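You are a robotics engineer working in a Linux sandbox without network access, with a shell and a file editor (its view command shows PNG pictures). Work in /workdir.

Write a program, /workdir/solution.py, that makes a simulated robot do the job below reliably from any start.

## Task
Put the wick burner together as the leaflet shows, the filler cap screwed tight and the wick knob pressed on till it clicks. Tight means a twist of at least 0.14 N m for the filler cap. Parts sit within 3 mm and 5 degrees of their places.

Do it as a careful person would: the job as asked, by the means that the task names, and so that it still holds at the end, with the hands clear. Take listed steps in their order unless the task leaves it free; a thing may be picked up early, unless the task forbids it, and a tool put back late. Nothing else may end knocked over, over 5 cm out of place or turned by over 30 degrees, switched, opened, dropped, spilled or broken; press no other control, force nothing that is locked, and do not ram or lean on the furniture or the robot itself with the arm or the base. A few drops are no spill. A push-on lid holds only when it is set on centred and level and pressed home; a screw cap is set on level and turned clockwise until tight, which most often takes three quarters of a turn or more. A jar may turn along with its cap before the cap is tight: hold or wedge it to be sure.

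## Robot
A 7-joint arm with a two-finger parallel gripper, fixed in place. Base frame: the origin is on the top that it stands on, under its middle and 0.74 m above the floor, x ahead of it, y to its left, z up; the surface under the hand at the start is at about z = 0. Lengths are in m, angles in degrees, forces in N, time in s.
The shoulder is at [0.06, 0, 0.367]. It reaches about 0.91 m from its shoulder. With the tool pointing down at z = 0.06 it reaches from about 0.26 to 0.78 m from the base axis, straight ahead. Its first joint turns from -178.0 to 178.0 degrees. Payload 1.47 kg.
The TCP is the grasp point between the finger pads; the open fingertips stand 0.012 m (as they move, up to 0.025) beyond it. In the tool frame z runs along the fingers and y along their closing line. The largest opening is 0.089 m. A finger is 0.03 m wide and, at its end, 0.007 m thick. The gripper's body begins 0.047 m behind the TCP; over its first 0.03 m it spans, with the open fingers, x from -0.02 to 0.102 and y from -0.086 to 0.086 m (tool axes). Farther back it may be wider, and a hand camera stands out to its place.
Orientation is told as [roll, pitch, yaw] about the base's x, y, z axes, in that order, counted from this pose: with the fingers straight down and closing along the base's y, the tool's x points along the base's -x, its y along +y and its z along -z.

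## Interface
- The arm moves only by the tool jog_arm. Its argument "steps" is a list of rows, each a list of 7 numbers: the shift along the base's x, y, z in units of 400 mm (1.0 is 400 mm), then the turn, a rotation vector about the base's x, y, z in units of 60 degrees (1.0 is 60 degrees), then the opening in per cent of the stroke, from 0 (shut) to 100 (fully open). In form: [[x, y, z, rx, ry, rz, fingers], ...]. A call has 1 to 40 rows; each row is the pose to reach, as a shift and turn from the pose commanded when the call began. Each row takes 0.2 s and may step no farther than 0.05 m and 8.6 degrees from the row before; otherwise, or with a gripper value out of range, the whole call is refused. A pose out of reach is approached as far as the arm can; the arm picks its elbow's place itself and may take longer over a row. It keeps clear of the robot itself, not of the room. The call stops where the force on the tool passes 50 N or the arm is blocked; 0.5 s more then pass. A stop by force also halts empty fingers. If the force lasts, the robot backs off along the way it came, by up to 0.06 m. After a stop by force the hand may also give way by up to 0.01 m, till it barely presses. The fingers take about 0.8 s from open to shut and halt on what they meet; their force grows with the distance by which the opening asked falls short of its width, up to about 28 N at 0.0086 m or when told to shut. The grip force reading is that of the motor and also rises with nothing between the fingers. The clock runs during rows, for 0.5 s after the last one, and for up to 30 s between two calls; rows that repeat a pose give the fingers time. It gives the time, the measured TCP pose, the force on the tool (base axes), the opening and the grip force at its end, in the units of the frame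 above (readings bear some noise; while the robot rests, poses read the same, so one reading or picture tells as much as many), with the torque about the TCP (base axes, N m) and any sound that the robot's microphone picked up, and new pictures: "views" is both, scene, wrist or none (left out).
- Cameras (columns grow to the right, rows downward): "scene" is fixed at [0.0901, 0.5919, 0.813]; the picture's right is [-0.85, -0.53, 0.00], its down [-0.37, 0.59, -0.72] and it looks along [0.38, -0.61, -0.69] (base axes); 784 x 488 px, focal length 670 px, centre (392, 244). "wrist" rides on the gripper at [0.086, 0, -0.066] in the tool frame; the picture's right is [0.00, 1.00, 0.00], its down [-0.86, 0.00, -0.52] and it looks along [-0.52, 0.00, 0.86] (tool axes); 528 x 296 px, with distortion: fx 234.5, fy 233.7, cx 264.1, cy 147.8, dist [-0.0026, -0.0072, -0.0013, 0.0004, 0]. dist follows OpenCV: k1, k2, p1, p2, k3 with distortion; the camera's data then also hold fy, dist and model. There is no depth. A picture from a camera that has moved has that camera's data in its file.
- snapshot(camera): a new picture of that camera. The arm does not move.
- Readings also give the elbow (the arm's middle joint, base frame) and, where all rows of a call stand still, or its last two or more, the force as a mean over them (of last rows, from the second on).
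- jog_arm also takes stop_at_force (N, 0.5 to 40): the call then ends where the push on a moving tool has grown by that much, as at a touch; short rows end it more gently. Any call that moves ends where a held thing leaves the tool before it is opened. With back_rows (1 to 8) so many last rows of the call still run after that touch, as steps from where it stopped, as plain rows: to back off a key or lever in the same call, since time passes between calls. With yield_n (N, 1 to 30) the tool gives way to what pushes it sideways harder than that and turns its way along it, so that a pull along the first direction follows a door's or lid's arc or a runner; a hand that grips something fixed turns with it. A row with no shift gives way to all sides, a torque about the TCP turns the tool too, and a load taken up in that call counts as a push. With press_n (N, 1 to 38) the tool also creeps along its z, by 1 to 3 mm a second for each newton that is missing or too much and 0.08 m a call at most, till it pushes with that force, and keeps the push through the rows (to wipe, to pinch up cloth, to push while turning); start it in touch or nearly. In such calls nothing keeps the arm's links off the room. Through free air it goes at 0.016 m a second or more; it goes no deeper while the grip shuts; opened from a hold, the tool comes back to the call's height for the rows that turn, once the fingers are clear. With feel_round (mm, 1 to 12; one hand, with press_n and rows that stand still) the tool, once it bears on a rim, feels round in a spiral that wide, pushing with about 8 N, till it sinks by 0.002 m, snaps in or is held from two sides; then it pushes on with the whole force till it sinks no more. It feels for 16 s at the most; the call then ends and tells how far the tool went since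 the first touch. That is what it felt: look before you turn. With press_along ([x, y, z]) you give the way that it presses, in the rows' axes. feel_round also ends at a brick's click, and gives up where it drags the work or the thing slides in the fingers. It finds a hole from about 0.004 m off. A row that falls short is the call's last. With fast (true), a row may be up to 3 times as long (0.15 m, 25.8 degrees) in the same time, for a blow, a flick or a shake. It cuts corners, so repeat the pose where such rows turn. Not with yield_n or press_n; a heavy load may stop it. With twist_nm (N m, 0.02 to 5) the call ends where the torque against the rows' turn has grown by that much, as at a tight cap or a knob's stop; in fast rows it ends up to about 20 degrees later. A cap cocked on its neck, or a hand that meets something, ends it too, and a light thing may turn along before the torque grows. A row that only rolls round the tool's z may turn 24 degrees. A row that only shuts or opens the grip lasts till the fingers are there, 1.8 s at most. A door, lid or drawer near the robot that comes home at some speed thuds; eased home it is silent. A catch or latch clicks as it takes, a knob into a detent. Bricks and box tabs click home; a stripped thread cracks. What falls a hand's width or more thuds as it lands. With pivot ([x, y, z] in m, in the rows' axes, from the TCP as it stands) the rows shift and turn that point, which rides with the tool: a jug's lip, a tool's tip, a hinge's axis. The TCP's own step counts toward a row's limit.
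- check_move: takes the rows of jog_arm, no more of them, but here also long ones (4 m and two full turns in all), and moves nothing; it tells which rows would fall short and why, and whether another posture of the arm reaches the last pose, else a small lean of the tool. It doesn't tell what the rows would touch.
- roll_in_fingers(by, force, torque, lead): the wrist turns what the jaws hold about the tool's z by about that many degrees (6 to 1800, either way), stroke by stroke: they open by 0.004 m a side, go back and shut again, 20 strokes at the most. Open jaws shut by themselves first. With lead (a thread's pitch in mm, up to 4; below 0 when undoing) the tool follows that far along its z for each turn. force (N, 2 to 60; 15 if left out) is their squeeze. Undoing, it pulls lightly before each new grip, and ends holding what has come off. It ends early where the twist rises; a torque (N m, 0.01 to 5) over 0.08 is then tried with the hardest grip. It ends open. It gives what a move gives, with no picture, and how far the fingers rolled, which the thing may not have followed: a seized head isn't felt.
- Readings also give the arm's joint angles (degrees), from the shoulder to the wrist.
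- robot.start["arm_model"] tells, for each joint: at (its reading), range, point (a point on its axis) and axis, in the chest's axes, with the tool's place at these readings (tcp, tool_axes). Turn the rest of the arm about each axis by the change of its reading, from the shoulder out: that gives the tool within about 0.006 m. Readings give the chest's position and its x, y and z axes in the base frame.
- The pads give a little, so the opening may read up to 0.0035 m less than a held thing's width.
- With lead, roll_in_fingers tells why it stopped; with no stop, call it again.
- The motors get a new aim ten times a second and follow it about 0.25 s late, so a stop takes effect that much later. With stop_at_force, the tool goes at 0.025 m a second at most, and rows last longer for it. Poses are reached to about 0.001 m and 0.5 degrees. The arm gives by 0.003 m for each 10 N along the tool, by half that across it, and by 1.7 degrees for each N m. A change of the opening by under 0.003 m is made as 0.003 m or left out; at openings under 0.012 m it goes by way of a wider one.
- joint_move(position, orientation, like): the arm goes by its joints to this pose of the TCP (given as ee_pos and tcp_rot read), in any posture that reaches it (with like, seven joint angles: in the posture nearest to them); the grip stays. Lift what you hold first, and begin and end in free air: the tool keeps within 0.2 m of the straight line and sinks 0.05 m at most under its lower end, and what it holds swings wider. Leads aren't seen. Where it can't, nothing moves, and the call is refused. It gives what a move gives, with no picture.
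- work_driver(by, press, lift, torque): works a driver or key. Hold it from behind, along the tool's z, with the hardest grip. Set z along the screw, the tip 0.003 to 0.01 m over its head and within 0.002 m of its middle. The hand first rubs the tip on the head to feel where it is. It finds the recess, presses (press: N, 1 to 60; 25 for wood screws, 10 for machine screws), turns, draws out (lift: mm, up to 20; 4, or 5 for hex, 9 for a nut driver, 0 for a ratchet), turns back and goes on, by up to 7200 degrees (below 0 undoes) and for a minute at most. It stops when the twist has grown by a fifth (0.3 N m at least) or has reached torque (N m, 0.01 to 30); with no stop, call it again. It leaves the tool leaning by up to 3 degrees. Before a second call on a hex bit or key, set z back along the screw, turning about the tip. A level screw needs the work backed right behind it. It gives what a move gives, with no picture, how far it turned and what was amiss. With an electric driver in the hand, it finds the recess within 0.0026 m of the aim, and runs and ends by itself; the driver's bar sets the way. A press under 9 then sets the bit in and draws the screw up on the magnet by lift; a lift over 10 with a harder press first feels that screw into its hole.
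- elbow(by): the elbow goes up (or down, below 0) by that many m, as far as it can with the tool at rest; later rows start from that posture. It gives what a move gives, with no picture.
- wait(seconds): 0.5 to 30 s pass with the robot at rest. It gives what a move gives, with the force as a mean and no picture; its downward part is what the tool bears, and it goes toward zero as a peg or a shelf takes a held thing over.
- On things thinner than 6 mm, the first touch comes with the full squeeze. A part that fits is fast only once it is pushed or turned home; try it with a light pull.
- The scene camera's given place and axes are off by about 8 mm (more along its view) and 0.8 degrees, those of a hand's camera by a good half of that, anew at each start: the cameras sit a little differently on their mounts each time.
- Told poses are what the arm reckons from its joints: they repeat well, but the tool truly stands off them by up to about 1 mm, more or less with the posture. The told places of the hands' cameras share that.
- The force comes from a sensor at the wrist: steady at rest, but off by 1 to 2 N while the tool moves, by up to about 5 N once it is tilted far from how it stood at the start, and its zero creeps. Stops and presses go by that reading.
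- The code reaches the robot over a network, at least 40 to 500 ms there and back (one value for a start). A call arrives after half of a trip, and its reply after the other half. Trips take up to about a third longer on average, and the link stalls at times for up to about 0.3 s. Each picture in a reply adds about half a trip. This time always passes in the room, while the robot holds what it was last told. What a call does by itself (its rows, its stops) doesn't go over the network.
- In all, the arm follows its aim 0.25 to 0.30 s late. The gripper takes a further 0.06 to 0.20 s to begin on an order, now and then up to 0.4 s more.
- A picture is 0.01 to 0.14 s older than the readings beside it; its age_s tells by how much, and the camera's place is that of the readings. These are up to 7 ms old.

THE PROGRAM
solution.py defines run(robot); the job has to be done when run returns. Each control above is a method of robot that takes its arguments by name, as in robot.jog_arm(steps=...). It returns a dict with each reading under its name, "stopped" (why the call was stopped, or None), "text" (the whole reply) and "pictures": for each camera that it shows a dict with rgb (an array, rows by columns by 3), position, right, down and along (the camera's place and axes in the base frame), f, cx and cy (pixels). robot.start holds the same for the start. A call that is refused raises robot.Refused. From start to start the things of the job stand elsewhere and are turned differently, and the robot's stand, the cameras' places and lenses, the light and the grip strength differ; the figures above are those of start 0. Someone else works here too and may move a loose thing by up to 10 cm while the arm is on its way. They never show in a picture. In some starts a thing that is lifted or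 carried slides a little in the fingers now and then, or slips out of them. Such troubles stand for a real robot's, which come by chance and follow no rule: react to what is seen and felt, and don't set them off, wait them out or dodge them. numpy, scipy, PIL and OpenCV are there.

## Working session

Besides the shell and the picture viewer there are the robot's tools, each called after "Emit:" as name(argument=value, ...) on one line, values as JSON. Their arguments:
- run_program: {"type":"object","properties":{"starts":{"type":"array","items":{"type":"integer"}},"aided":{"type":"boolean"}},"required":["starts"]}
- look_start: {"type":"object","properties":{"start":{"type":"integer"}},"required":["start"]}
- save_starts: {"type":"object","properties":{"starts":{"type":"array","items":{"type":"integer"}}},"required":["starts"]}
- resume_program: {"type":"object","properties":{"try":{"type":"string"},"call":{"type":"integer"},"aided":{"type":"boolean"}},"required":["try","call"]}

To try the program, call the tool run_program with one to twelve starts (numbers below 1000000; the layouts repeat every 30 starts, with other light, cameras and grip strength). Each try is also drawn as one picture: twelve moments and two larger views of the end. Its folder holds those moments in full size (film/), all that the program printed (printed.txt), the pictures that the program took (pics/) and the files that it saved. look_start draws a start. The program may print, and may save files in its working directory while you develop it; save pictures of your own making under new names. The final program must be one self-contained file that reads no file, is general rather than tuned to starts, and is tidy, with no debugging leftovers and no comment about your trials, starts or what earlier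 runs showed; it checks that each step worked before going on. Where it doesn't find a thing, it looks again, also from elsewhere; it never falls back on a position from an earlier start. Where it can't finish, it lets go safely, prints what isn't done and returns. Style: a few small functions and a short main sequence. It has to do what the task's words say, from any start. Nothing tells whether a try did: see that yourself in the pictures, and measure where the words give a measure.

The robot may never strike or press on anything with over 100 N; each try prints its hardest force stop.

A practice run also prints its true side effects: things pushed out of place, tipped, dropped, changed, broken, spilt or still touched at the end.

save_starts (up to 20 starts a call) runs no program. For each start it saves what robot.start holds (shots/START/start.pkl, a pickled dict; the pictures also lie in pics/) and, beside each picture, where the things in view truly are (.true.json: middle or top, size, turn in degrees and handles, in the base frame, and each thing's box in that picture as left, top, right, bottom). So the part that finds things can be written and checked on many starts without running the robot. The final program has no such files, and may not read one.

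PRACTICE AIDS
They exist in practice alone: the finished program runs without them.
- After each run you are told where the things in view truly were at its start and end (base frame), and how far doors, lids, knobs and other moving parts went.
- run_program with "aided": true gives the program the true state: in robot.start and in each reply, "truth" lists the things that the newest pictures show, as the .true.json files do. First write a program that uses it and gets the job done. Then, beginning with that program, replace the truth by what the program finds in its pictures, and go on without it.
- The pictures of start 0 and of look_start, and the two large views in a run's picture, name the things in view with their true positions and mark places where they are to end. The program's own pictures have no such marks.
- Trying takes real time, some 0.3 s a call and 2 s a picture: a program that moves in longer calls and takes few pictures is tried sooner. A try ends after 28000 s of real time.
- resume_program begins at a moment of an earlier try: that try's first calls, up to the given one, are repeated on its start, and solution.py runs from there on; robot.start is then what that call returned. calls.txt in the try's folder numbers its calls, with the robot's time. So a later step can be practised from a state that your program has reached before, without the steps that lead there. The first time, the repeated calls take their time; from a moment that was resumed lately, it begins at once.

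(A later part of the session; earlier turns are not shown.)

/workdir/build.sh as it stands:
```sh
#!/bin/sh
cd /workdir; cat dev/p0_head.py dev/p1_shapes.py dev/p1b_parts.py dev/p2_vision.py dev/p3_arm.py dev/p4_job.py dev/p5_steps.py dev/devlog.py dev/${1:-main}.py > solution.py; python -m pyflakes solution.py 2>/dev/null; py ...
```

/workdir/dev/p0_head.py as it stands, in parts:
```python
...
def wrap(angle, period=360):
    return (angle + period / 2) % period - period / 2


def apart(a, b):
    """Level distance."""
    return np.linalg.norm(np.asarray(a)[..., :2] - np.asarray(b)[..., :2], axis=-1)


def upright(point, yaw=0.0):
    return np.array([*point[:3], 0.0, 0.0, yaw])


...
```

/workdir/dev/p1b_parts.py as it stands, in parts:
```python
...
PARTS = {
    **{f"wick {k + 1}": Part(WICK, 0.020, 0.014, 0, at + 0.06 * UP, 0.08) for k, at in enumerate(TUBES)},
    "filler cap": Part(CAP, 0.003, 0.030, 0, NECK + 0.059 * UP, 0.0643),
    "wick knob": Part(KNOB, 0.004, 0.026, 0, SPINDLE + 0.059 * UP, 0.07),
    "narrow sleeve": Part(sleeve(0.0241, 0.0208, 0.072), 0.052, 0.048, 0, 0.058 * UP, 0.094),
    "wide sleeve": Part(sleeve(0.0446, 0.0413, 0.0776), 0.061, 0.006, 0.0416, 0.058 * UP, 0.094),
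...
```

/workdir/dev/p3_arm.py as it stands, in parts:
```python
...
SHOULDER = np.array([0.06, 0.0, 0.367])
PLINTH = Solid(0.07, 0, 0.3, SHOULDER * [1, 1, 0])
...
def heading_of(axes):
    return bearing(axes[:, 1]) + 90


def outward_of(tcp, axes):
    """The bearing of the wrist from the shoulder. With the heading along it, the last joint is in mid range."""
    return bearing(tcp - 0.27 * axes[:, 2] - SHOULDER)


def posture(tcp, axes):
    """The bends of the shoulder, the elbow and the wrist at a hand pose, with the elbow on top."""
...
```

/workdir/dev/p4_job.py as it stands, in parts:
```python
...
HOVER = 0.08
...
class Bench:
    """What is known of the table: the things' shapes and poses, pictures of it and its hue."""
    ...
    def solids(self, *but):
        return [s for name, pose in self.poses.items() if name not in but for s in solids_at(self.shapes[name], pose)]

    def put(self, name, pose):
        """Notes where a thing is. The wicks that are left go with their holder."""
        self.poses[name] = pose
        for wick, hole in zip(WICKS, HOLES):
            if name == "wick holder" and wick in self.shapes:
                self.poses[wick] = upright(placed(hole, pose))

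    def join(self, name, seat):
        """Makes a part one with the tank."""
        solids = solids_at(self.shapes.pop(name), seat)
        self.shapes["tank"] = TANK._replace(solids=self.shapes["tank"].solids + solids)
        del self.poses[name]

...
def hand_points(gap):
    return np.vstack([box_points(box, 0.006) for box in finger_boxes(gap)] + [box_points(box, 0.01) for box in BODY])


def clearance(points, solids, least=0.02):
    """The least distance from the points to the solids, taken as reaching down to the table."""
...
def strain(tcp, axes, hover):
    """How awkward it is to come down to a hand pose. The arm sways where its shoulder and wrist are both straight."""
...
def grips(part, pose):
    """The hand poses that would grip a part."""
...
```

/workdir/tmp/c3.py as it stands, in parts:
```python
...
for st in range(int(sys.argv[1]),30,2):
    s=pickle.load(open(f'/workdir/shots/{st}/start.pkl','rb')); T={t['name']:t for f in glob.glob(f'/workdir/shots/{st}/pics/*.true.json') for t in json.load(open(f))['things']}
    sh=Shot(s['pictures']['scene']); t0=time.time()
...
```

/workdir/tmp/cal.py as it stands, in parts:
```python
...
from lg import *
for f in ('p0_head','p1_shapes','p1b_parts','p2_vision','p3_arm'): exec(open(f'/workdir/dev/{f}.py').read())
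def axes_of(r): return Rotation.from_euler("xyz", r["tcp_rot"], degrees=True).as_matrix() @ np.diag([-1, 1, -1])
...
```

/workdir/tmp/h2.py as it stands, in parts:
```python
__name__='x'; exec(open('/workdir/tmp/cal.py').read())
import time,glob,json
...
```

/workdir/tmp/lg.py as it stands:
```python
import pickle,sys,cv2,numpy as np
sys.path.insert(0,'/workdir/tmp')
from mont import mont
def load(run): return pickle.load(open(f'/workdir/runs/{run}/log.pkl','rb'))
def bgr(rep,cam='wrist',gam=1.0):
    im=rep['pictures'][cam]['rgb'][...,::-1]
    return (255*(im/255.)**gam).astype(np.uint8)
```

Emit:
run_program(starts=[31,32], aided=true)

```text
start 31: the program ran to its end; ended at 863 s after 568 calls; force stops 0; side effects: none; picture: runs/020_start31/film.png
truly, at the start (base frame, m): stove tank middle [0.513, -0.093, 0.086], turned 179.0 degrees; stove wick middle [0.327, 0.056, 0.025], turned -176.0 degrees; stove wick middle [0.291, 0.054, 0.025], turned -176.0 degrees; stove wick middle [0.256, 0.051, 0.025], turned -176.0 degrees; stove wick middle [0.33, 0.021, 0.025], turned -176.0 degrees; stove wick middle [0.294, 0.018, 0.025], turned -176.0 degrees; stove wick middle [0.258, 0.015, 0.025], turned -176.0 degrees; narrow burner sleeve middle [0.571, 0.087, 0.036], turned -163.0 degrees; flame spreader middle [0.705, 0.091, 0.012], turned -155.0 degrees; wide burner sleeve middle [0.681, -0.085, 0.039], turned -179.0 degrees; wind shield middle [0.285, -0.168, 0.049], turned 179.0 degrees; pan support middle [0.857, -0.179, 0.013], turned 151.0 degrees; filler cap middle [0.731, 0.002, 0.009], turned -176.0 degrees; wick knob middle [0.233, -0.064, 0.011], turned -158.0 degrees; wick holder middle [0.293, 0.036, 0.011], turned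 -176.0 degrees
truly, at the end (base frame, m): stove tank middle [0.512, -0.093, 0.086], turned 179.0 degrees; narrow burner sleeve middle [0.512, -0.093, 0.094], turned 175.0 degrees; flame spreader middle [0.512, -0.093, 0.135], turned -175.0 degrees; wide burner sleeve middle [0.511, -0.093, 0.097], turned 158.0 degrees; wind shield middle [0.512, -0.092, 0.101], turned 119.0 degrees; pan support middle [0.857, -0.179, 0.013], turned 151.0 degrees; filler cap middle [0.436, -0.134, 0.062], turned 162.0 degrees; wick knob middle [0.513, -0.007, 0.069], turned 7.0 degrees
pan support: the hand cannot get there
pan support: the hand cannot get there
pan support: the hand cannot get there
pan support: the hand cannot get there
pan support: the hand cannot get there
Not done: pan support (the pan support could not be fitted)

start 32: the program ran to its end; ended at 860 s after 751 calls; force stops 0; side effects: ws knob is still touched; picture: runs/020_start32/film.png
truly, at the start (base frame, m): stove tank middle [0.494, -0.067, 0.086], turned -179.0 degrees; stove wick middle [0.332, 0.104, 0.025], turned -174.0 degrees; stove wick middle [0.296, 0.1, 0.025], turned -174.0 degrees; stove wick middle [0.26, 0.097, 0.025], turned -174.0 degrees; stove wick middle [0.335, 0.068, 0.025], turned -174.0 degrees; stove wick middle [0.3, 0.064, 0.025], turned -174.0 degrees; stove wick middle [0.264, 0.061, 0.025], turned -174.0 degrees; narrow burner sleeve middle [0.688, -0.011, 0.036], turned -160.0 degrees; flame spreader middle [0.745, 0.086, 0.012], turned -161.0 degrees; wide burner sleeve middle [0.669, -0.136, 0.039], turned 175.0 degrees; wind shield middle [0.305, -0.114, 0.049], turned -177.0 degrees; pan support middle [0.854, -0.159, 0.013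], turned -152.0 degrees; filler cap middle [0.856, 0.023, 0.009], turned -178.0 degrees; wick knob middle [0.208, -0.084, 0.011], turned -171.0 degrees; leaflet middle [0.485, -0.395, 0.133], turned 170.0 degrees
truly, at the end (base frame, m): stove tank middle [0.494, -0.067, 0.086], turned -179.0 degrees; stove wick middle [0.477, -0.039, 0.081], turned 147.0 degrees; stove wick middle [0.461, -0.068, 0.081], turned 156.0 degrees; stove wick middle [0.478, -0.096, 0.081], turned -123.0 degrees; stove wick middle [0.511, -0.096, 0.081], turned -173.0 degrees; stove wick middle [0.526, -0.067, 0.081], turned 99.0 degrees; stove wick middle [0.509, -0.038, 0.081], turned 46.0 degrees; narrow burner sleeve middle [0.688, -0.011, 0.036], turned -160.0 degrees; flame spreader middle [0.745, 0.086, 0.012], turned -161.0 degrees; wide burner sleeve middle [0.669, -0.136, 0.039], turned 175.0 degrees; wind shield middle [0.305, -0.114, 0.049], turned -177.0 degrees; pan support middle [0.854, -0.159, 0.013], turned -152.0 degrees; filler cap middle [0.42, -0.111, 0.062], turned -157.0 degrees; wick knob middle [0.209, -0.084, 0.257], turned -170.0 degrees; wick holder middle [0.298, 0.082, 0.011], turned -174.0 degrees
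wick knob: the hand cannot get there
wick knob: the hand cannot get there
wick knob: the hand cannot get there
wick knob: the hand cannot get there
wick knob: the hand cannot get there
Not done: wick knob, narrow sleeve, wide sleeve, flame spreader, wind shield, pan support (the wick knob could not be fitted)
```

```bash
cd /workdir; awk '/===== filler/,0' runs/020_start31/notes.txt | grep -v 'twist [-0-9]* [-0-9.]*$' | cut -c1-175 | head -150
```

```text
#227 t351 ===== filler cap
#230 t356 chose #0 of 25 twist 71 lean 0 room 20.0 posture [55. 40. 85.]
#232 t360 filler cap above 0.76 [0.731 0.004 0.   ] true-est [-0.3 -1.7  0. ] tilt 0 yaw -176.0 [ 0.   0.  88.9] 
#233 t360 chose #0 of 98 twist 39 lean 0 room 19.2 posture [65. 67. 48.]
#235 t364 filler cap look 0.75 [0.732 0.003 0.   ] true-est [-0.8 -1.4  0. ] tilt 0 yaw -176.0 [ 0.   0.  88.9] 
#238 t369 gap 0.0296 [0.5, -0.1, -0.3]
#241 t372 filler cap lifted by grip [0.733 0.003 0.08 ] true-est [-1.5 -1.3  0.2] tilt 1 yaw -176.0 [-0.1  0.5 88.9] 
#242 t372 chose #0 of 39 twist 0 lean 0 room 20.0 posture [ 16. 102.  62.]
#244 t376 tank above 0.45 [ 0.513 -0.093  0.   ] true-est [-0.1 -0.4  0. ] tilt 0 yaw 179.0 [ 0.   0.  88.2] 
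#245 t376 chose #0 of 25 twist 28 lean 0 room 8.3 posture [ 17. 144.  19.]
#247 t379 filler cap hover by grip [ 0.438 -0.133  0.144] true-est [-1.9 -1.   0.6] tilt 0 yaw 153.0 [ 0.1 -0.4 58.3] 
#247 t379 tank hover 0.60 [ 0.513 -0.092  0.   ] true-est [-0.  -0.6  0. ] tilt 0 yaw 179.0 [ 0.   0.  88.7] 
#249 t381 filler cap close by grip [ 0.438 -0.134  0.079] true-est [-1.7 -0.2 -0.1] tilt 1 yaw 154.0 [ 0.1  0.3 58.7] 
#249 t381 tank close 0.52 [ 0.512 -0.092  0.   ] true-est [ 0.5 -0.8  0. ] tilt 0 yaw 179.0 [ 0.   0.  88.9] 
#251 t386    ! ["stopped in row 11: the force on the tool changed by as much as was asked; the commanded pose now lies on the row's line, as far along as the tool got"]
#251 t386 foot above seat -0.6 [-0.6, 0.2, 1.3]
#252 t386 filler cap seated by grip [ 0.437 -0.133  0.058] true-est [-0.8 -0.5  0.6] tilt 0 yaw 154.0 [-0.  -0.1 58.7] 
#254 t388 sector 80.0 5.0
#343 t551    ! ['stopped in row 7: the torque grew by the amount asked; the commanded pose is now the measured one']
#348 t557 tight after 1050.0
#350 t558 filler cap done 0.75 off 0.1 [ 0.438 -0.134  0.053] true-est [-0.6 -0.3  0. ] tilt 0 yaw 161.0 [ 0.   0.  58.8] 
#350 t558 ===== wick knob
#353 t562 chose #0 of 27 twist 6 lean 0 room 20.0 posture [-41. 157.  64.]
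#355 t564 wick knob above 0.53 [ 0.233 -0.063  0.   ] true-est [-0.2 -0.9  0. ] tilt 0 yaw -158.0 [ 0.   0.  90.6] 
#356 t564 chose #0 of 18 twist -135 lean 32 room 18.2 posture [ 20. 168.  27.]
#359 t572 wick knob look 0.54 [ 0.234 -0.064  0.   ] true-est [-0.7 -0.5  0. ] tilt 0 yaw -158.0 [ 0.   0.  90.6] 
#362 t577 gap 0.026 [0.6, 0.4, -0.1]
#365 t580 wick knob lifted by grip [ 0.234 -0.063  0.08 ] true-est [-0.1 -0.5  0.2] tilt 1 yaw -158.0 [ 0.6 -0.4 90.6] 
#366 t580 chose #0 of 80 twist -18 lean 32 room 20.0 posture [ 42. 160.  54.]
#368 t588 aside at [  0.4317   0.079    0.       0.       0.     210.607 ]
#369 t588 wick knob aside by grip [0.432 0.078 0.08 ] true-est [0.1 0.3 0.4] tilt 0 yaw -38.0 [  -0.1   -0.4 -149.8] 
#371 t598    ! ["stopped in row 27: the force on the tool changed by as much as was asked; the commanded pose now lies on the row's line, as far along as the tool got"]
#371 t598 foot above seat 0.0 [0.6, -0.1, 0.4]
#377 t607 chose #0 of 35 twist 5 lean 0 room 20.0 posture [  1. 122.  58.]
#379 t609 wick knob above 0.64 [0.432 0.08  0.   ] true-est [ 0.2 -0.8  0. ] tilt 0 yaw -38.0 [  -0.    -0.  -146.9] 
#380 t609 chose #0 of 259 twist 21 lean 0 room 20.0 posture [ 27. 145.   8.]
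#382 t613 wick knob look 0.46 [0.431 0.079 0.   ] true-est [0.9 0.3 0. ] tilt 0 yaw -38.0 [  -0.    -0.  -145.6] 
#385 t618 gap 0.0256 [0.6, 0.2, 0.1]
#388 t621 wick knob lifted by grip [0.432 0.079 0.078] true-est [ 1.4  0.5 -0.4] tilt 0 yaw -37.0 [  -0.3    0.2 -145.1] 
#389 t621 chose #0 of 39 twist 0 lean 0 room 20.0 posture [ 16. 102.  62.]
#391 t625 tank above 0.45 [ 0.513 -0.093  0.   ] true-est [-0.5 -0.3  0. ] tilt 0 yaw 178.0 [ 0.   0.  88.5] 
#392 t625 chose #0 of 26 twist 79 lean 0 room 13.0 posture [ 24. 132.  24.]
#394 t630 wick knob hover by grip [ 0.515 -0.006  0.15 ] true-est [0.5 1.1 0.4] tilt 0 yaw 6.0 [   0.1    0.2 -101.4] 
#394 t630 tank hover 0.60 [ 0.513 -0.092  0.   ] true-est [-0.8 -0.7  0. ] tilt 0 yaw 178.0 [ 0.   0.  88.6] 
#396 t632 wick knob close by grip [ 0.515 -0.006  0.085] true-est [ 0.3  0.9 -0.1] tilt 0 yaw 6.0 [   0.1    0.2 -101.4] 
#396 t632 tank close 0.43 [ 0.513 -0.092  0.   ] true-est [-0.7 -0.6  0. ] tilt 0 yaw 178.0 [ 0.   0.  88.3] 
#398 t636    ! ["stopped in row 12: the force on the tool changed by as much as was asked; the commanded pose now lies on the row's line, as far along as the tool got"]
#398 t636 foot above seat 5.1 [-0.5, -0.7, -0.6]
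#399 t644    ! ['the tool went since the first touch: [-0.002, -0.0003, 0.0003]', 'stopped in row 3: it sank and bears again, or is held from two sides; the commanded pose is 
#399 t644 after feeling 0.4
#400 t644 wick knob seated by grip [ 0.513 -0.007  0.059] true-est [-0.3  0.4 -0.4] tilt 2 yaw 7.0 [   1.5   -1.  -101. ] 
#405 t652    ! ["stopped in row 7: the force on the tool changed by as much as was asked; the commanded pose now lies on the row's line, as far along as the tool got"]
#405 t652 knob top 0.7
#412 t659    ! ['heard: snap']
#412 t659 pressed True [-5.0, 0.1, 15.9] -0.558639865002139
#415 t662 wick knob done -0.06 off 2.7 [ 0.514 -0.009  0.059] true-est [-0.6  1.7 -1. ] tilt 0 yaw 7.0 [  -0.    -0.  -101.4] 
#415 t662 ===== narrow sleeve
#418 t666 chose #0 of 37 twist 8 lean 0 room 20.0 posture [27. 86. 67.]
#420 t669 narrow sleeve above 0.58 [0.571 0.088 0.   ] true-est [-0.2 -0.8  0. ] tilt 0 yaw -163.0 [ 0.   0.  88.9] 
#421 t669 chose #0 of 294 twist -1 lean 0 room 20.0 posture [ 34. 117.  29.]
#423 t673 narrow sleeve look 0.59 [0.571 0.088 0.   ] true-est [ 0.2 -0.8  0. ] tilt 0 yaw -163.0 [ 0.   0.  89.4] 
#426 t678 gap 0.048 [0.3, -0.2, -0.1]
#429 t681 narrow sleeve lifted by grip [0.571 0.088 0.08 ] true-est [ 0.3 -0.7 -0. ] tilt 0 yaw -163.0 [-0.  -0.4 89.4] 
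#430 t681 chose #0 of 39 twist 0 lean 0 room 20.0 posture [ 16. 102.  62.]
#432 t684 tank above 0.43 [ 0.512 -0.092  0.   ] true-est [ 0.  -0.5  0. ] tilt 0 yaw 179.0 [ 0.   0.  89.2] 
#433 t684 chose #0 of 31 twist 1 lean -0 room 8.7 posture [ 18. 130.  32.]
#435 t687 narrow sleeve hover by grip [ 0.512 -0.092  0.173] true-est [-0.  -0.6 -0.1] tilt 0 yaw 177.0 [-0.2  0.  69.4] 
#435 t687 tank hover 0.63 [ 0.512 -0.093  0.   ] true-est [ 0.1 -0.2  0. ] tilt 0 yaw 179.0 [ 0.   0.  88.9] 
#437 t689 narrow sleeve close by grip [ 0.512 -0.093  0.109] true-est [0.3 0.2 0.1] tilt 0 yaw 176.0 [ 0.   0.2 68.9] 
#437 t689 tank close 0.59 [ 0.512 -0.093  0.   ] true-est [ 0.1 -0.2  0. ] tilt 0 yaw 179.0 [ 0.   0.  88.7] 
#440 t701    ! ["stopped in row 3: the force on the tool changed by as much as was asked; the commanded pose now lies on the row's line, as far along as the tool got"]
#440 t701 foot above seat 0.2 [0.4, -0.1, -0.3]
#441 t701 narrow sleeve seated by grip [ 0.512 -0.093  0.058] true-est [-0.1  0.1 -0.2] tilt 0 yaw 176.0 [-0.1  0.1 68.9] 
#445 t705 narrow sleeve done 0.27 off 0.6 [ 0.512 -0.093  0.058] true-est [-0.4 -0.4  0. ] tilt 0 yaw 176.0 [ 0.   0.  67.8] 
#445 t705 ===== wide sleeve
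#448 t707 chose #0 of 32 twist -30 lean 0 room 20.0 posture [58. 34. 88.]
#450 t710 wide sleeve above 0.36 [ 0.681 -0.084  0.   ] true-est [-0.4 -1.2  0. ] tilt 0 yaw -179.0 [ 0.   0.  91.8] 
#451 t710 chose #0 of 419 twist 3 lean 0 room 20.0 posture [49. 86. 45.]
#453 t715 wide sleeve look 0.46 [ 0.681 -0.084  0.   ] true-est [-0.2 -1.3  0. ] tilt 0 yaw -179.0 [ 0.   0.  91.7] 
#456 t720 gap 0.0056 [0.3, -0.1, -0.5]
#459 t722 wide sleeve lifted by grip [ 0.681 -0.084  0.08 ] true-est [ 0.  -0.1  0.7] tilt 0 yaw -179.0 [-0.   0.2 91.7] 
#460 t722 chose #0 of 39 twist 0 lean 0 room 20.0 posture [ 16. 102.  62.]
#462 t725 tank above 0.43 [ 0.512 -0.093  0.   ] true-est [-0.  -0.1  0. ] tilt 0 yaw 179.0 [ 0.   0.  87.8] 
#463 t725 chose #0 of 22 twist -15 lean 0 room 4.8 posture [ 14. 134.  32.]
#465 t728 wide sleeve hover by grip [ 0.512 -0.094  0.174] true-est [-0.9 -0.2 -0.4] tilt 0 yaw 157.0 [-0.3  0.1 67.3] 
#465 t728 tank hover 0.50 [ 0.512 -0.093  0.   ] true-est [ 0.5 -0.4  0. ] tilt 0 yaw 179.0 [ 0.   0.  88.5] 
#467 t730 wide sleeve close by grip [ 0.511 -0.093  0.109] true-est [-0.3 -0.1  0.3] tilt 0 yaw 158.0 [ 0.2  0.2 68.8] 
#467 t730 tank close 0.54 [ 0.512 -0.092  0.   ] true-est [ 0.4 -0.5  0. ] tilt 0 yaw 179.0 [ 0.   0.  88.6] 
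#470 t742    ! ["stopped in row 4: the force on the tool changed by as much as was asked; the commanded pose now lies on the row's line, as far along as the tool got"]
#470 t742 foot above seat -0.1 [0.1, 0.2, -0.2]
#471 t742 wide sleeve seated by grip [ 0.512 -0.093  0.058] true-est [-1.1 -0.1  0.1] tilt 0 yaw 158.0 [-0.2 -0.1 68.3] 
#475 t746 wide sleeve done 0.38 off 0.4 [ 0.512 -0.092  0.058] true-est [-0.6 -0.8  0. ] tilt 0 yaw 158.0 [ 0.   0.  68.5] 
#475 t746 ===== flame spreader
#478 t749 chose #0 of 27 twist 64 lean 0 room 20.0 posture [50. 49. 82.]
#480 t752 flame spreader above 0.70 [0.705 0.092 0.   ] true-est [ 0.5 -0.6  0. ] tilt 0 yaw -155.0 [ 0.   0.  88.9] 
#481 t752 chose #0 of 257 twist 1 lean 0 room 20.0 posture [59. 76. 45.]
#483 t757 flame spreader look 0.67 [0.704 0.091 0.   ] true-est [ 0.9 -0.2  0. ] tilt 0 yaw -155.0 [ 0.   0.  88.9] 
#486 t763 gap 0.02 [0.2, 0.1, -0.4]
#489 t765 flame spreader lifted by grip [0.704 0.091 0.08 ] true-est [ 1.  -0.3  0.1] tilt 0 yaw -155.0 [ 0.3  0.1 88.6] 
#490 t765 chose #0 of 39 twist 0 lean 0 room 20.0 posture [ 16. 102.  62.]
#492 t769 tank above 0.54 [ 0.512 -0.092  0.   ] true-est [-0.3 -0.9  0. ] tilt 0 yaw 179.0 [ 0.   0.  90.4] 
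#493 t769 chose #0 of 31 twist 2 lean 0 room 8.4 posture [ 13. 130.  36.]
#495 t772 flame spreader hover by grip [ 0.512 -0.092  0.21 ] true-est [ 0.4 -0.2  0.4] tilt 0 yaw -174.0 [ 0.1 -0.2 69.9] 
#495 t772 tank hover 0.62 [ 0.512 -0.092  0.   ] true-est [ 0.1 -0.5  0. ] tilt 0 yaw 179.0 [ 0.   0.  88.8] 
#497 t774 flame spreader close by grip [ 0.513 -0.092  0.145] true-est [ 0.4 -0.8 -0.3] tilt 0 yaw -175.0 [-0.2 -0.1 69. ] 
#497 t774 tank close 0.67 [ 0.512 -0.093  0.   ] true-est [ 0.2 -0.4  0. ] tilt 0 yaw 179.0 [ 0.   0.  88.8] 
#499 t779    ! ["stopped in row 14: the force on the tool changed by as much as was asked; the commanded pose now lies on the row's line, as far along as the tool got"]
#499 t779 foot above seat -0.2 [0.2, -0.1, -0.3]
#500 t779 flame spreader seated by grip [ 0.513 -0.093  0.123] true-est [0.4 0.1 0.2] tilt 0 yaw -175.0 [-0.1  0.1 68.7] 
#504 t783 flame spreader done 0.01 off 1.5 [ 0.511 -0.091  0.123] true-est [ 0.9 -1.8  0. ] tilt 0 yaw -175.0 [ 0.   0.  68.8] 
#504 t783 ===== wind shield
#507 t785 chose #0 of 32 twist -4 lean 0 room 20.0 posture [-18. 141.  58.]
#509 t788 wind shield above 0.82 [ 0.286 -0.168  0.   ] true-est [-0.8 -0.1  0. ] tilt 0 yaw 179.0 [ 0.   0.  93.5] 
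#510 t788 chose #0 of 367 twist 82 lean 0 room 20.0 posture [  6. 156.  18.]
#512 t793 wind shield look 0.81 [ 0.285 -0.167  0.   ] true-est [-0.3 -0.7  0. ] tilt 0 yaw 179.0 [ 0.   0.  89.6] 
#515 t798 gap 0.0048 [0.2, 0.0, -0.1]
#518 t801 wind shield lifted by grip [ 0.285 -0.167  0.08 ] true-est [-0.1 -0.5 -0.4] tilt 0 yaw 180.0 [ 0.6 -0.1 90.1] 
#519 t801 chose #0 of 39 twist 0 lean 0 room 20.0 posture [ 16. 102.  62.]
#521 t804 tank above 0.41 [ 0.512 -0.093  0.   ] true-est [ 0.4 -0.1  0. ] tilt 0 yaw 179.0 [ 0.   0.  88.3] 
#522 t804 chose #0 of 22 twist -3 lean 0 room 1.9 posture [ 13. 132.  35.]
#524 t808 wind shield hover by grip [ 0.511 -0.093  0.146] true-est [-0.   0.5 -1.9] tilt 1 yaw 118.0 [ 0.2  0.1 28.3] 
#524 t808 tank hover 0.48 [ 0.512 -0.093  0.   ] true-est [ 0.  -0.5  0. ] tilt 0 yaw 179.0 [ 0.   0.  88.7] 
#526 t810 wind shield close by grip [ 0.513 -0.092  0.08 ] true-est [-0.8  0.4 -2.3] tilt 1 yaw 118.0 [-0.3 -0.3 28.8] 
#526 t810 tank close 0.53 [ 0.512 -0.092  0.   ] true-est [ 0.1 -0.6  0. ] tilt 0 yaw 179.0 [ 0.   0.  88.9] 
#528 t816    ! ["stopped in row 21: the force on the tool changed by as much as was asked; the commanded pose now lies on the row's line, as far along as the tool got"]
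#528 t816 foot above seat 0.0 [0.1, -0.3, -2.2]
#529 t816 wind shield seated by grip [ 0.512 -0.092  0.052] true-est [ 0.2  0.4 -0. ] tilt 0 yaw 118.0 [ 0.  -0.  28.8] 
#533 t820 wind shield done 0.82 off 0.8 [ 0.512 -0.092  0.052] true-est [-0.1 -0.3  0. ] tilt 0 yaw 119.0 [ 0.   0.  27.9] 
#533 t820 ===== pan support
#536 t823 chose #0 of 8 twist 1 lean 30 room 20.0 posture [36. 83. 31.]
#538 t826 pan support above 0.56 [ 0.861 -0.172  0.   ] true-est [-4.1 -6.9  0. ] tilt 0 yaw 151.0 [ 0.   0.  61.1] 
#538 t826 TROUBLE pan support the hand cannot get there
#539 t826 pan support trouble [ 0.861 -0.172  0.   ] true-est [-4.1 -6.9  0. ] tilt 0 yaw 151.0 [ 0.   0.  61.1] 
#543 t831 chose #0 of 8 twist 1 lean 30 room 20.0 posture [36. 82. 31.]
#545 t834 pan support above 0.56 [ 0.861 -0.172  0.   ] true-est [-3.8 -7.   0. ] tilt 0 yaw 151.0 [ 0.  0. 61.] 
#545 t834 TROUBLE pan support the hand cannot get there
#546 t834 pan support trouble [ 0.861 -0.172  0.   ] true-est [-3.8 -7.   0. ] tilt 0 yaw 151.0 [ 0.  0. 61.] 
#550 t840 chose #0 of 8 twist 1 lean 30 room 20.0 posture [36. 83. 31.]
#552 t843 pan support above 0.57 [ 0.861 -0.172  0.   ] true-est [-3.7 -7.   0. ] tilt 0 yaw 151.0 [ 0.   0.  61.1] 
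#552 t843 TROUBLE pan support the hand cannot get there
#553 t843 pan support trouble [ 0.861 -0.172  0.   ] true-est [-3.7 -7.   0. ] tilt 0 yaw 151.0 [ 0.   0.  61.1] 
#557 t848 chose #0 of 8 twist 1 lean 30 room 20.0 posture [36. 83. 31.]
#559 t852 pan support above 0.58 [ 0.861 -0.172  0.   ] true-est [-3.6 -6.9  0. ] tilt 0 yaw 151.0 [ 0.   0.  61.1] 
#559 t852 TROUBLE pan support the hand cannot get there
#560 t852 pan support trouble [ 0.861 -0.172  0.   ] true-est [-3.6 -6.9  0. ] tilt 0 yaw 151.0 [ 0.   0.  61.1] 
#564 t857 chose #0 of 8 twist 1 lean 30 room 20.0 posture [36. 83. 31.]
#566 t860 pan support above 0.57 [ 0.86  -0.172  0.   ] true-est [-3.5 -7.1  0. ] tilt 0 yaw 151.0 [ 0.   0.  60.9] 
#566 t860 TROUBLE pan support the hand cannot get there
#567 t860 pan support trouble [ 0.86  -0.172  0.   ] true-est [-3.5 -7.1  0. ] tilt 0 yaw 151.0 [ 0.   0.  60.9] 
#568 t863 cpu 66
```

```bash
cd /workdir && awk '/===== filler/,0' runs/020_start32/notes.txt | grep -v 'twist [-0-9]* [-0-9.]*$' | cut -c1-175 | head -56; grep -E 'twist [-0-9]* [-0-9.]*$' runs/020_start3*/notes.txt | cut -d' ' -f3- | tr '\n' ';'; grep -E 'done|chose.*lean -?[1-9]|leaflet' runs/020_start32/notes.txt | head -20 | cut -c1-150
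```

```text
#231 t430 ===== filler cap
#234 t435 chose #0 of 8 twist -14 lean 30 room 20.0 posture [32. 89. 30.]
#236 t439 filler cap above 0.64 [0.856 0.024 0.   ] true-est [ 0.3 -0.5  0. ] tilt 0 yaw -178.0 [ 0.   0.  91.2] 
#237 t439 chose #0 of 38 twist -1 lean 24 room 20.0 posture [81. 45. 30.]
#239 t443 filler cap look 0.74 [0.856 0.024 0.   ] true-est [ 0.3 -0.7  0. ] tilt 0 yaw -178.0 [ 0.   0.  91.2] 
#242 t450 gap 0.0296 [0.0, -0.7, -0.4]
#245 t452 filler cap lifted by grip [0.857 0.024 0.082] true-est [ 0.4 -1.1  0. ] tilt 0 yaw -178.0 [ 0.2  0.2 91.2] 
#246 t452 chose #0 of 135 twist -6 lean 24 room 19.7 posture [ 49. 111.   5.]
#248 t460 aside at [  0.6264  -0.2522   0.       0.       0.     421.1976]
#249 t460 filler cap aside by grip [ 0.625 -0.252  0.079] true-est [-0.4 -0.1 -0.1] tilt 0 yaw 152.0 [ 0.1  0.3 61.1] 
#251 t471    ! ["stopped in row 28: the force on the tool changed by as much as was asked; the commanded pose now lies on the row's line, as far along as the tool got"]
#251 t471 foot above seat 0.2 [-0.1, 0.0, 0.4]
#257 t480 chose #0 of 31 twist -40 lean 0 room 20.0 posture [49. 50. 81.]
#259 t484 filler cap above 0.72 [ 0.628 -0.254  0.   ] true-est [-0.6  0.9  0. ] tilt 0 yaw 152.0 [ 0.   0.  61.2] 
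#259 t484 check wick knob 0.15 [-0.1306  0.0058  0.      0.      0.     -0.0011]
#260 t484 chose #0 of 160 twist 5 lean 0 room 20.0 posture [55. 86. 39.]
#262 t489 filler cap look 0.78 [ 0.628 -0.253  0.   ] true-est [-0.9  0.3  0. ] tilt 0 yaw 152.0 [ 0.   0.  61.2] 
#265 t496 gap 0.0304 [0.2, -0.3, 0.4]
#268 t499 filler cap lifted by grip [ 0.628 -0.254  0.08 ] true-est [-1.9 -0.3 -0.1] tilt 1 yaw 153.0 [ 0.1 -0.2 61.7] 
#269 t499 chose #0 of 37 twist 0 lean 0 room 20.0 posture [ 11. 108.  61.]
#271 t503 tank above 0.63 [ 0.493 -0.068  0.   ] true-est [0.5 0.5 0. ] tilt 0 yaw -179.0 [ 0.   0.  90.7] 
#272 t503 chose #0 of 25 twist 28 lean -0 room 8.3 posture [ 14. 148.  17.]
#274 t508 filler cap hover by grip [ 0.42  -0.112  0.144] true-est [-1.7 -0.1 -0.2] tilt 1 yaw -178.0 [-0.1  0.2 90.6] 
#274 t508 tank hover 0.56 [ 0.493 -0.068  0.   ] true-est [0.5 0.5 0. ] tilt 0 yaw -179.0 [ 0.   0.  90.9] 
#276 t511 filler cap close by grip [ 0.419 -0.112  0.079] true-est [-1.3 -0.1 -0.4] tilt 1 yaw -178.0 [ 0.  -0.2 91.1] 
#276 t511 tank close 0.51 [ 0.493 -0.068  0.   ] true-est [0.6 0.7 0. ] tilt 0 yaw -179.0 [ 0.   0.  90.5] 
#278 t516    ! ["stopped in row 9: the force on the tool changed by as much as was asked; the commanded pose now lies on the row's line, as far along as the tool got"]
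#278 t516 foot above seat 1.1 [0.3, -0.1, -0.1]
#279 t516 filler cap seated by grip [ 0.42  -0.111  0.06 ] true-est [-0.4 -0.7 -2.1] tilt 5 yaw -168.0 [-0.1 -0.1 90.9] 
#281 t520 sector 75.0 0.0
#370 t701    ! ['stopped in row 7: the torque grew by the amount asked; the commanded pose is now the measured one']
#373 t705 tight after 1050.0
#375 t707 filler cap done 0.57 off 0.9 [ 0.42  -0.111  0.053] true-est [-0.3  0.1  0. ] tilt 0 yaw -157.0 [ 0.   0.  90.9] 
#375 t707 ===== wick knob
#378 t711 chose #0 of 25 twist -48 lean 0 room 20.0 posture [-56. 164.  72.]
#380 t716 wick knob above 0.56 [ 0.209 -0.083  0.   ] true-est [-0.8 -1.2  0. ] tilt 0 yaw -171.0 [  0.   0. 100.] 
#388 t716 TROUBLE wick knob the hand cannot get there
#389 t716 wick knob trouble [ 0.209 -0.083  0.   ] true-est [-0.8 -1.2  0. ] tilt 0 yaw -171.0 [  0.   0. 100.] 
#393 t725 chose #0 of 25 twist -48 lean 0 room 20.0 posture [-56. 164.  72.]
#395 t730 wick knob above 0.54 [ 0.209 -0.083  0.   ] true-est [-0.8 -1.4  0. ] tilt 0 yaw -171.0 [ 0.   0.  97.3] 
#402 t730 chose #6 of 7 twist -140 lean 64 room 2.5 posture [ 43. 160.  48.]
#405 t738 wick knob look 0.51 [ 0.208 -0.086  0.   ] true-est [0.2 1.8 0. ] tilt 0 yaw -171.0 [ 0.   0.  97.3] 
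#408 t745 gap 0.0257 [-0.1, -0.3, 0.5]
#411 t748 wick knob lifted by grip [ 0.209 -0.085  0.08 ] true-est [0.1 2.2 0.1] tilt 0 yaw -171.0 [ 0.3 -0.2 97.9] 
#494 t748 TROUBLE wick knob the hand cannot get there
#495 t748 wick knob trouble [ 0.208 -0.086  0.   ] true-est [ 1.2  2.8 80. ] tilt 0 yaw -171.0 [ 0.   0.  97.3] 
#579 t776 TROUBLE wick knob the hand cannot get there
#580 t776 wick knob trouble [ 0.208 -0.086  0.   ] true-est [  2.2   2.8 140. ] tilt 0 yaw -171.0 [ 0.   0.  97.3] 
#664 t804 TROUBLE wick knob the hand cannot get there
#665 t804 wick knob trouble [ 0.208 -0.086  0.   ] true-est [  1.2   1.8 200. ] tilt 0 yaw -171.0 [ 0.   0.  97.3] 
#666 t833    ! ["out of reach, approached as far as the arm can: row 7 (row 7: the arm would meet the robot's body; short by 0.006 m and 0.0 degrees)"]
#749 t833 TROUBLE wick knob the hand cannot get there
#750 t833 wick knob trouble [ 0.208 -0.086  0.   ] true-est [  1.2   1.8 247. ] tilt 0 yaw -170.0 [ 0.   0.  97.3] 
#751 t860    ! ["out of reach, approached as far as the arm can: row 1 (row 1: the arm would meet the robot's body; short by 0.008 m and 0.0 degrees)"]
#751 t860 cpu 60
twist 21 0.200;twist 19 0.190;twist 17 0.240;twist 23 0.220;#27 t56 leaflet 0.57 [ 0.484 -0.397  0.   ] true-est [1.2 2.  0. ] tilt 0 yaw 170.0 [ 0.   0.  79.9] (old)
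#34 t81 chose #0 of 8 twist 3 lean 30 room 20.0 posture [34. 87. 29.]
#47 t119 chose #0 of 8 twist -14 lean 30 room 20.0 posture [33. 89. 30.]
#60 t146 chose #0 of 209 twist -1 lean -8 room 3.0 posture [ 16. 157.  16.]
#72 t164 chose #0 of 13 twist -3 lean -8 room 2.0 posture [ 20. 132.  37.]
#83 t184 wick 1 done 0.76 off 0.7 [ 0.476 -0.04   0.06 ] true-est [0.8 0.6 0. ] tilt 0 yaw 147.0 [  0.    0.  -31.2] 
#89 t191 chose #0 of 158 twist -3 lean -8 room 3.0 posture [ 12. 164.  12.]
#101 t209 chose #0 of 11 twist -0 lean -8 room 2.0 posture [ 18. 134.  36.]
#112 t229 wick 2 done 0.76 off 0.4 [ 0.46  -0.068  0.06 ] true-est [0.8 0.4 0. ] tilt 0 yaw 156.0 [  0.    0.  -27.9] 
#118 t236 chose #0 of 90 twist 3 lean -16 room 3.0 posture [ 11. 163.  22.]
#130 t255 chose #0 of 8 twist 83 lean -16 room 2.6 posture [ 18. 137.  30.]
#142 t278 wick 3 done 0.69 off 0.5 [ 0.478 -0.097  0.06 ] true-est [0.1 1.  0. ] tilt 0 yaw -123.0 [ 0.   0.  55.7] 
#148 t286 chose #0 of 189 twist -3 lean -8 room 3.0 posture [ 15. 158.  15.]
#160 t304 chose #0 of 14 twist 30 lean -8 room 2.2 posture [ 25. 124.  39.]
#171 t325 wick 4 done 0.62 off 0.8 [ 0.511 -0.096  0.06 ] true-est [0.5 0.4 0. ] tilt 0 yaw -173.0 [ 0.   0.  19.8] 
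#177 t332 chose #0 of 113 twist -4 lean -16 room 3.0 posture [ 14. 158.  24.]
#189 t350 chose #0 of 11 twist -72 lean -16 room 3.3 posture [ 25. 124.  38.]
#200 t372 wick 5 done 0.68 off 0.1 [ 0.527 -0.067  0.06 ] true-est [-0.5 -0.1 -0. ] tilt 0 yaw 99.0 [ -0.   -0.  -99.6] 
#206 t380 chose #0 of 66 twist 2 lean -16 room 3.0 posture [ 11. 165.  21.]
#218 t398 chose #0 of 10 twist -104 lean -16 room 1.7 posture [ 19. 138.  24.]
```

View /workdir/runs/020_start31/film.png

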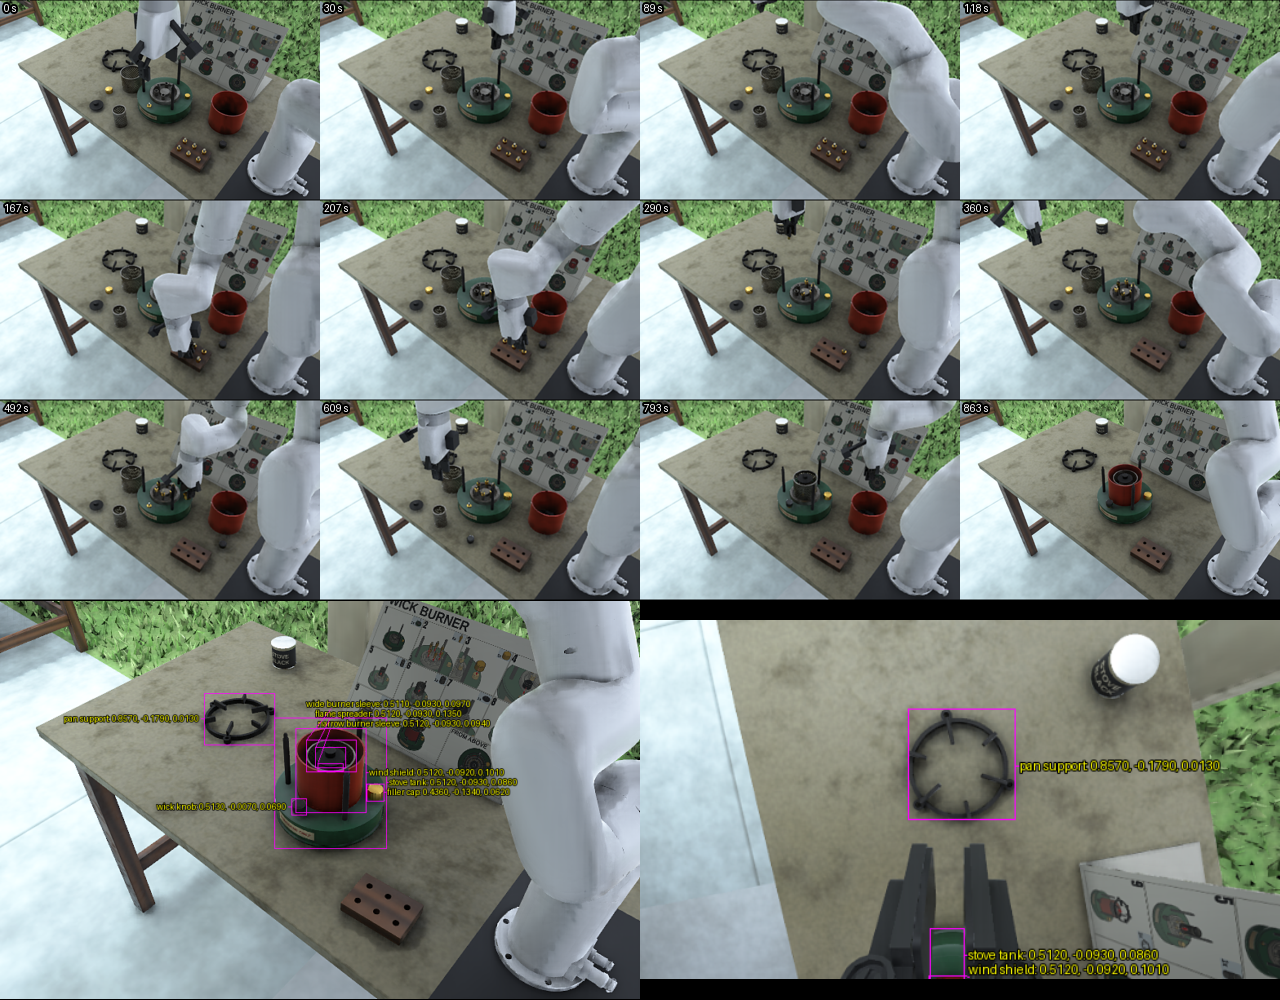

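```bash
cd /workdir && ls -la --time-style=full-iso runs/020_start31 runs/020_start32 | cut -c24-; ls --time-style=full-iso -l runs/020_start31/pics | sed -n '2p;$p'; ls --time-style=full-iso -l runs/020_start32/pics | sed -n '2p;$p'; sed -n '/^#40[3-9]/p;/^#410/p' runs/020_start32/moves.txt | cut -c1-220; tail -3 runs/020_start32/calls.txt | cut -c1-200; grep -n -m3 -A3 '^ *40[0-9]' runs/020_start32/calls.txt | cut -c1-150
```

```text
nt     4096 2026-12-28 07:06:09.809334494 +0000 .
nt     4096 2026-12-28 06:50:37.393295166 +0000 ..
nt    11584 1970-01-01 00:00:00.000000000 +0000 calls.txt
nt     4096 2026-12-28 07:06:09.757334492 +0000 film
nt  1762209 1970-01-01 00:00:00.000000000 +0000 film.png
nt 62616118 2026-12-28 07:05:46.769333522 +0000 log.pkl
nt    68824 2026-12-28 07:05:46.773485340 +0000 moves.txt
nt    27554 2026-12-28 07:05:46.773411270 +0000 notes.txt
nt    12288 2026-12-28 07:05:45.589116473 +0000 pics
nt      255 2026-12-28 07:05:46.734798392 +0000 printed.txt
nt    50446 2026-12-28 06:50:37.398326065 +0000 solution.py



nt     4096 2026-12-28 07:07:40.809338332 +0000 .
nt     4096 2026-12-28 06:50:37.393295166 +0000 ..
nt    16156 1970-01-01 00:00:00.000000000 +0000 calls.txt
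nt     4096 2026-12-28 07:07:40.757338330 +0000 film
nt  1724357 1970-01-01 00:00:00.000000000 +0000 film.png
nt 43231081 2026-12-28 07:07:10.953337073 +0000 log.pkl
nt    50246 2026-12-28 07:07:10.957510193 +0000 moves.txt
nt    18542 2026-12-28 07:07:10.957446503 +0000 notes.txt
nt    12288 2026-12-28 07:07:09.755259723 +0000 pics
nt      311 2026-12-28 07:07:10.926737421 +0000 printed.txt
nt    50446 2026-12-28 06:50:35.969665543 +0000 solution.py
-rw-r--r-- 1 agent agent    198 1970-01-01 00:00:00.000000000 +0000 000_scene.json
-rw-r--r-- 1 agent agent 187410 1970-01-01 00:00:00.000000000 +0000 617_wrist.png
-rw-r--r-- 1 agent agent    197 1970-01-01 00:00:00.000000000 +0000 000_scene.json
-rw-r--r-- 1 agent agent 247502 1970-01-01 00:00:00.000000000 +0000 800_wrist.png
#403 jog_ t=737 [0.21, -0.0714, 0.108] [0.4, 64.1, 87.8] F [-0.1, 0.2, -0.1] T [-0.02, 0.02, 0.09] gap 0.0367 0.1 J [-71.7, -35.8, 126.6, 168.9, -12.7, 43.1, 152.1]  
#404 jog_ t=738 [0.2086, -0.0709, 0.1078] [0.3, 63.9, 87.7] F [0.1, 0.3, 0.0] T [-0.01, 0.02, 0.06] gap 0.0367 0.1 J [-71.2, -35.4, 126.4, 169.2, -12.6, 43.0, 152.3]  
#406 jog_ t=740 [0.2087, -0.0745, 0.0641] [-0.7, 64.0, 86.8] F [-0.5, -0.1, -0.3] T [-0.02, 0.0, 0.12] gap 0.0367 0.1 J [-82.6, -46.6, 140.9, 165.0, -6.6, 34.0, 153.0]  
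#407 jog_ t=743 [0.2087, -0.0741, 0.0285] [0.4, 64.2, 87.3] F [-0.2, -0.4, 0.2] T [0.07, 0.0, 0.07] gap 0.0367 0.1 J [-89.7, -54.3, 148.4, 159.9, -5.2, 30.2, 154.6] {'stop_at_force': 4} 
#408 jog_ t=745 [0.2087, -0.0741, 0.0285] [0.4, 64.2, 87.4] F [-0.1, -0.3, 0.5] T [0.05, 0.01, 0.07] gap 0.0257 28.0 J [-89.7, -54.2, 148.4, 160.0, -5.2, 30.2, 154.6]  
#409 jog_ t=746 [0.2073, -0.0743, 0.0581] [-0.6, 63.8, 86.9] F [-0.1, -0.1, 0.0] T [0.03, 0.01, 0.07] gap 0.0257 27.7 J [-83.9, -47.6, 142.5, 164.4, -6.3, 33.0, 153.5]  
#410 jog_ t=748 [0.2095, -0.0737, 0.1085] [0.5, 63.9, 88.0] F [-0.1, -0.2, -0.1] T [0.0, 0.01, 0.07] gap 0.0257 28.4 J [-71.1, -35.7, 125.9, 169.5, -12.9, 42.5, 152.0]  
749 858.4 s check_move
750 858.7 s snapshot
751 859.9 s jog_arm
400:400 732.0 s check_move
401:401 732.3 s check_move
402:402 732.6 s check_move
403-403 737.3 s jog_arm
404-404 738.4 s jog_arm
405-405 738.6 s snapshot
```

```bash
cd /workdir
cat > tmp/lay.py <<'EOF'
__name__='x'; exec(open('/workdir/tmp/cal.py').read())
import json,glob
note=lambda *a:None
for f in ('p4_job','p5_steps'): exec(open(f'/workdir/dev/{f}.py').read())
NAMES={'tank':'stove tank','narrow sleeve':'narrow burner sleeve','wide sleeve':'wide burner sleeve'}
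def true_bench(things):
    T={t['name']:t for t in things}; b=Bench()
    for n in b.shapes:
        t=T.get(NAMES.get(n,n))
        if t:
            yaw=t['yaw']-90*(n in('tank','leaflet','pan support'))
            c=np.r_[t['centre'][:2],0]
            b.put(n,upright(c,yaw))
    return b
def layout(st): return true_bench([t for f in glob.glob(f'/workdir/shots/{st}/pics/*.true.json') for t in json.load(open(f))['things']])
def ranked(options,gap,solids,hover=HOVER):
    hand,R=hand_points(gap),[]
    for tcp,axes in options:
        cost, points = strain(tcp, axes, hover), tcp + hand @ axes.T
        room = clearance(points, solids) if cost < np.inf and points[:, 2].min() > 0 else 0
        if room>0: R.append((cost+0.05/(room+0.001),round(np.degrees(np.arcsin(axes[2,0]))),round(wrap(heading_of(axes)-outward_of(tcp,axes))),round(room*1e3),tcp,axes))
    return sorted(R,key=lambda e:e[0])
EOF
cat > tmp/l1.py <<'EOF'
exec(open('/workdir/tmp/lay.py').read())
for st in range(int(sys.argv[1]),30,2):
    b=layout(st); out=[]
    for n,p in PARTS.items():
        if n not in b.poses: out.append(n+' ?'); continue
        R=ranked(grips(p,b.poses[n]),p.width+.01,b.solids(n)+[PLINTH])
        if not R or abs(R[0][1])>17: out.append('%s r%.2f n%d %s'%(n,apart(b.poses[n],SHOULDER),len(R),R[0][1:4] if R else ''))
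        del b.poses[n]
    print(st,'tank r%.2f'%apart(b.tank,SHOULDER),'leaflet' in b.poses,' | '.join(out),flush=True)
EOF
(python tmp/l1.py 0 > tmp/o0 & python tmp/l1.py 1 > tmp/o1; wait); sort -n tmp/o0 tmp/o1
```

```text
0 tank r0.45 False wick knob r0.15 n17 (32, -151, 18) | pan support r0.83 n4 (40, -4, 20)
1 tank r0.46 False wick knob r0.18 n17 (32, -140, 10) | pan support r0.82 n2 (48, -27, 20)
2 tank r0.44 False filler cap r0.80 n38 (24, 0, 20) | wick knob r0.17 n8 (48, 137, 6) | pan support r0.81 n10 (24, -19, 20)
3 tank r0.44 False wick knob r0.15 n31 (32, 154, 14) | pan support r0.82 n12 (24, 17, 20)
4 tank r0.45 False wick knob r0.14 n19 (32, -151, 18) | pan support r0.83 n9 (32, -8, 20)
5 tank r0.46 True wick knob ? | pan support r0.83 n7 (32, 9, 20)
6 tank r0.46 False filler cap r0.82 n19 (32, 1, 20) | wick knob r0.16 n26 (32, -143, 4) | pan support r0.83 n4 (40, 3, 20)
7 tank r0.45 False filler cap r0.79 n18 (24, -28, 16) | wick knob r0.16 n16 (40, 143, 3) | pan support r0.84 n10 (32, -30, 20)
8 tank r0.46 True wick 1 ? | wick 2 ? | wick 3 ? | wick 4 ? | wick 5 ? | wick 6 ? | filler cap r0.79 n39 (24, -5, 20) | wick knob r0.13 n15 (40, 154, 19)
9 tank r0.45 False wick knob r0.10 n0  | pan support r0.81 n10 (24, 3, 20)
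10 tank r0.44 True filler cap r0.83 n12 (40, -1, 20) | wick knob r0.13 n11 (40, 155, 17) | pan support r0.82 n12 (24, 11, 20)
11 tank r0.46 False filler cap r0.79 n47 (24, 2, 20) | pan support r0.84 n10 (32, 21, 20)
12 tank r0.50 True wick 1 ? | wick 2 ? | wick 3 ? | wick 4 ? | wick 5 ? | wick 6 ? | pan support r0.82 n0 
13 tank r0.47 True wick 1 ? | wick 2 ? | wick 3 ? | wick 4 ? | wick 5 ? | wick 6 ?
14 tank r0.45 False pan support r0.82 n2 (40, -20, 20)
15 tank r0.46 True wick knob r0.10 n0  | pan support r0.81 n11 (24, 23, 20)
16 tank r0.45 True filler cap r0.83 n12 (40, 4, 20)
17 tank r0.44 True wick knob r0.10 n0  | pan support r0.84 n9 (32, -17, 20)
18 tank r0.45 False wick knob r0.16 n17 (40, 144, 12)
19 tank r0.44 False filler cap r0.82 n9 (32, -20, 12) | wick knob r0.13 n9 (40, -154, 15)
20 tank r0.45 True filler cap r0.79 n37 (24, 0, 20) | wick knob r0.10 n0  | pan support r0.83 n0 
21 tank r0.46 True filler cap r0.81 n24 (32, -1, 20) | wick knob r0.14 n15 (32, -152, 20) | pan support r0.83 n4 (40, -1, 20)
22 tank r0.45 True wick knob r0.12 n1 (48, 155, 0) | pan support r0.83 n9 (32, 3, 20)
23 tank r0.45 False wick knob r0.11 n0  | pan support r0.81 n10 (24, 29, 20)
24 tank r0.48 True wick 1 ? | wick 2 ? | wick 3 ? | wick 4 ? | wick 5 ? | wick 6 ? | filler cap r0.80 n31 (24, 0, 20) | wick knob r0.15 n29 (32, -149, 20) | pan support r0.82 n7 (32, 0, 20)
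25 tank r0.45 True wick knob r0.16 n36 (24, -152, 20) | pan support r0.82 n10 (24, 17, 20)
26 tank r0.45 True wick knob r0.13 n9 (40, -152, 12) | pan support r0.83 n9 (32, -10, 20)
27 tank r0.44 True filler cap r0.83 n14 (32, -2, 20) | pan support r0.83 n0 
28 tank r0.45 False pan support r0.83 n11 (24, -48, 20)
29 tank r0.46 False filler cap r0.83 n12 (40, -5, 20) | wick knob r0.15 n31 (32, 149, 19) | pan support r0.83 n10 (32, 19, 20)
```

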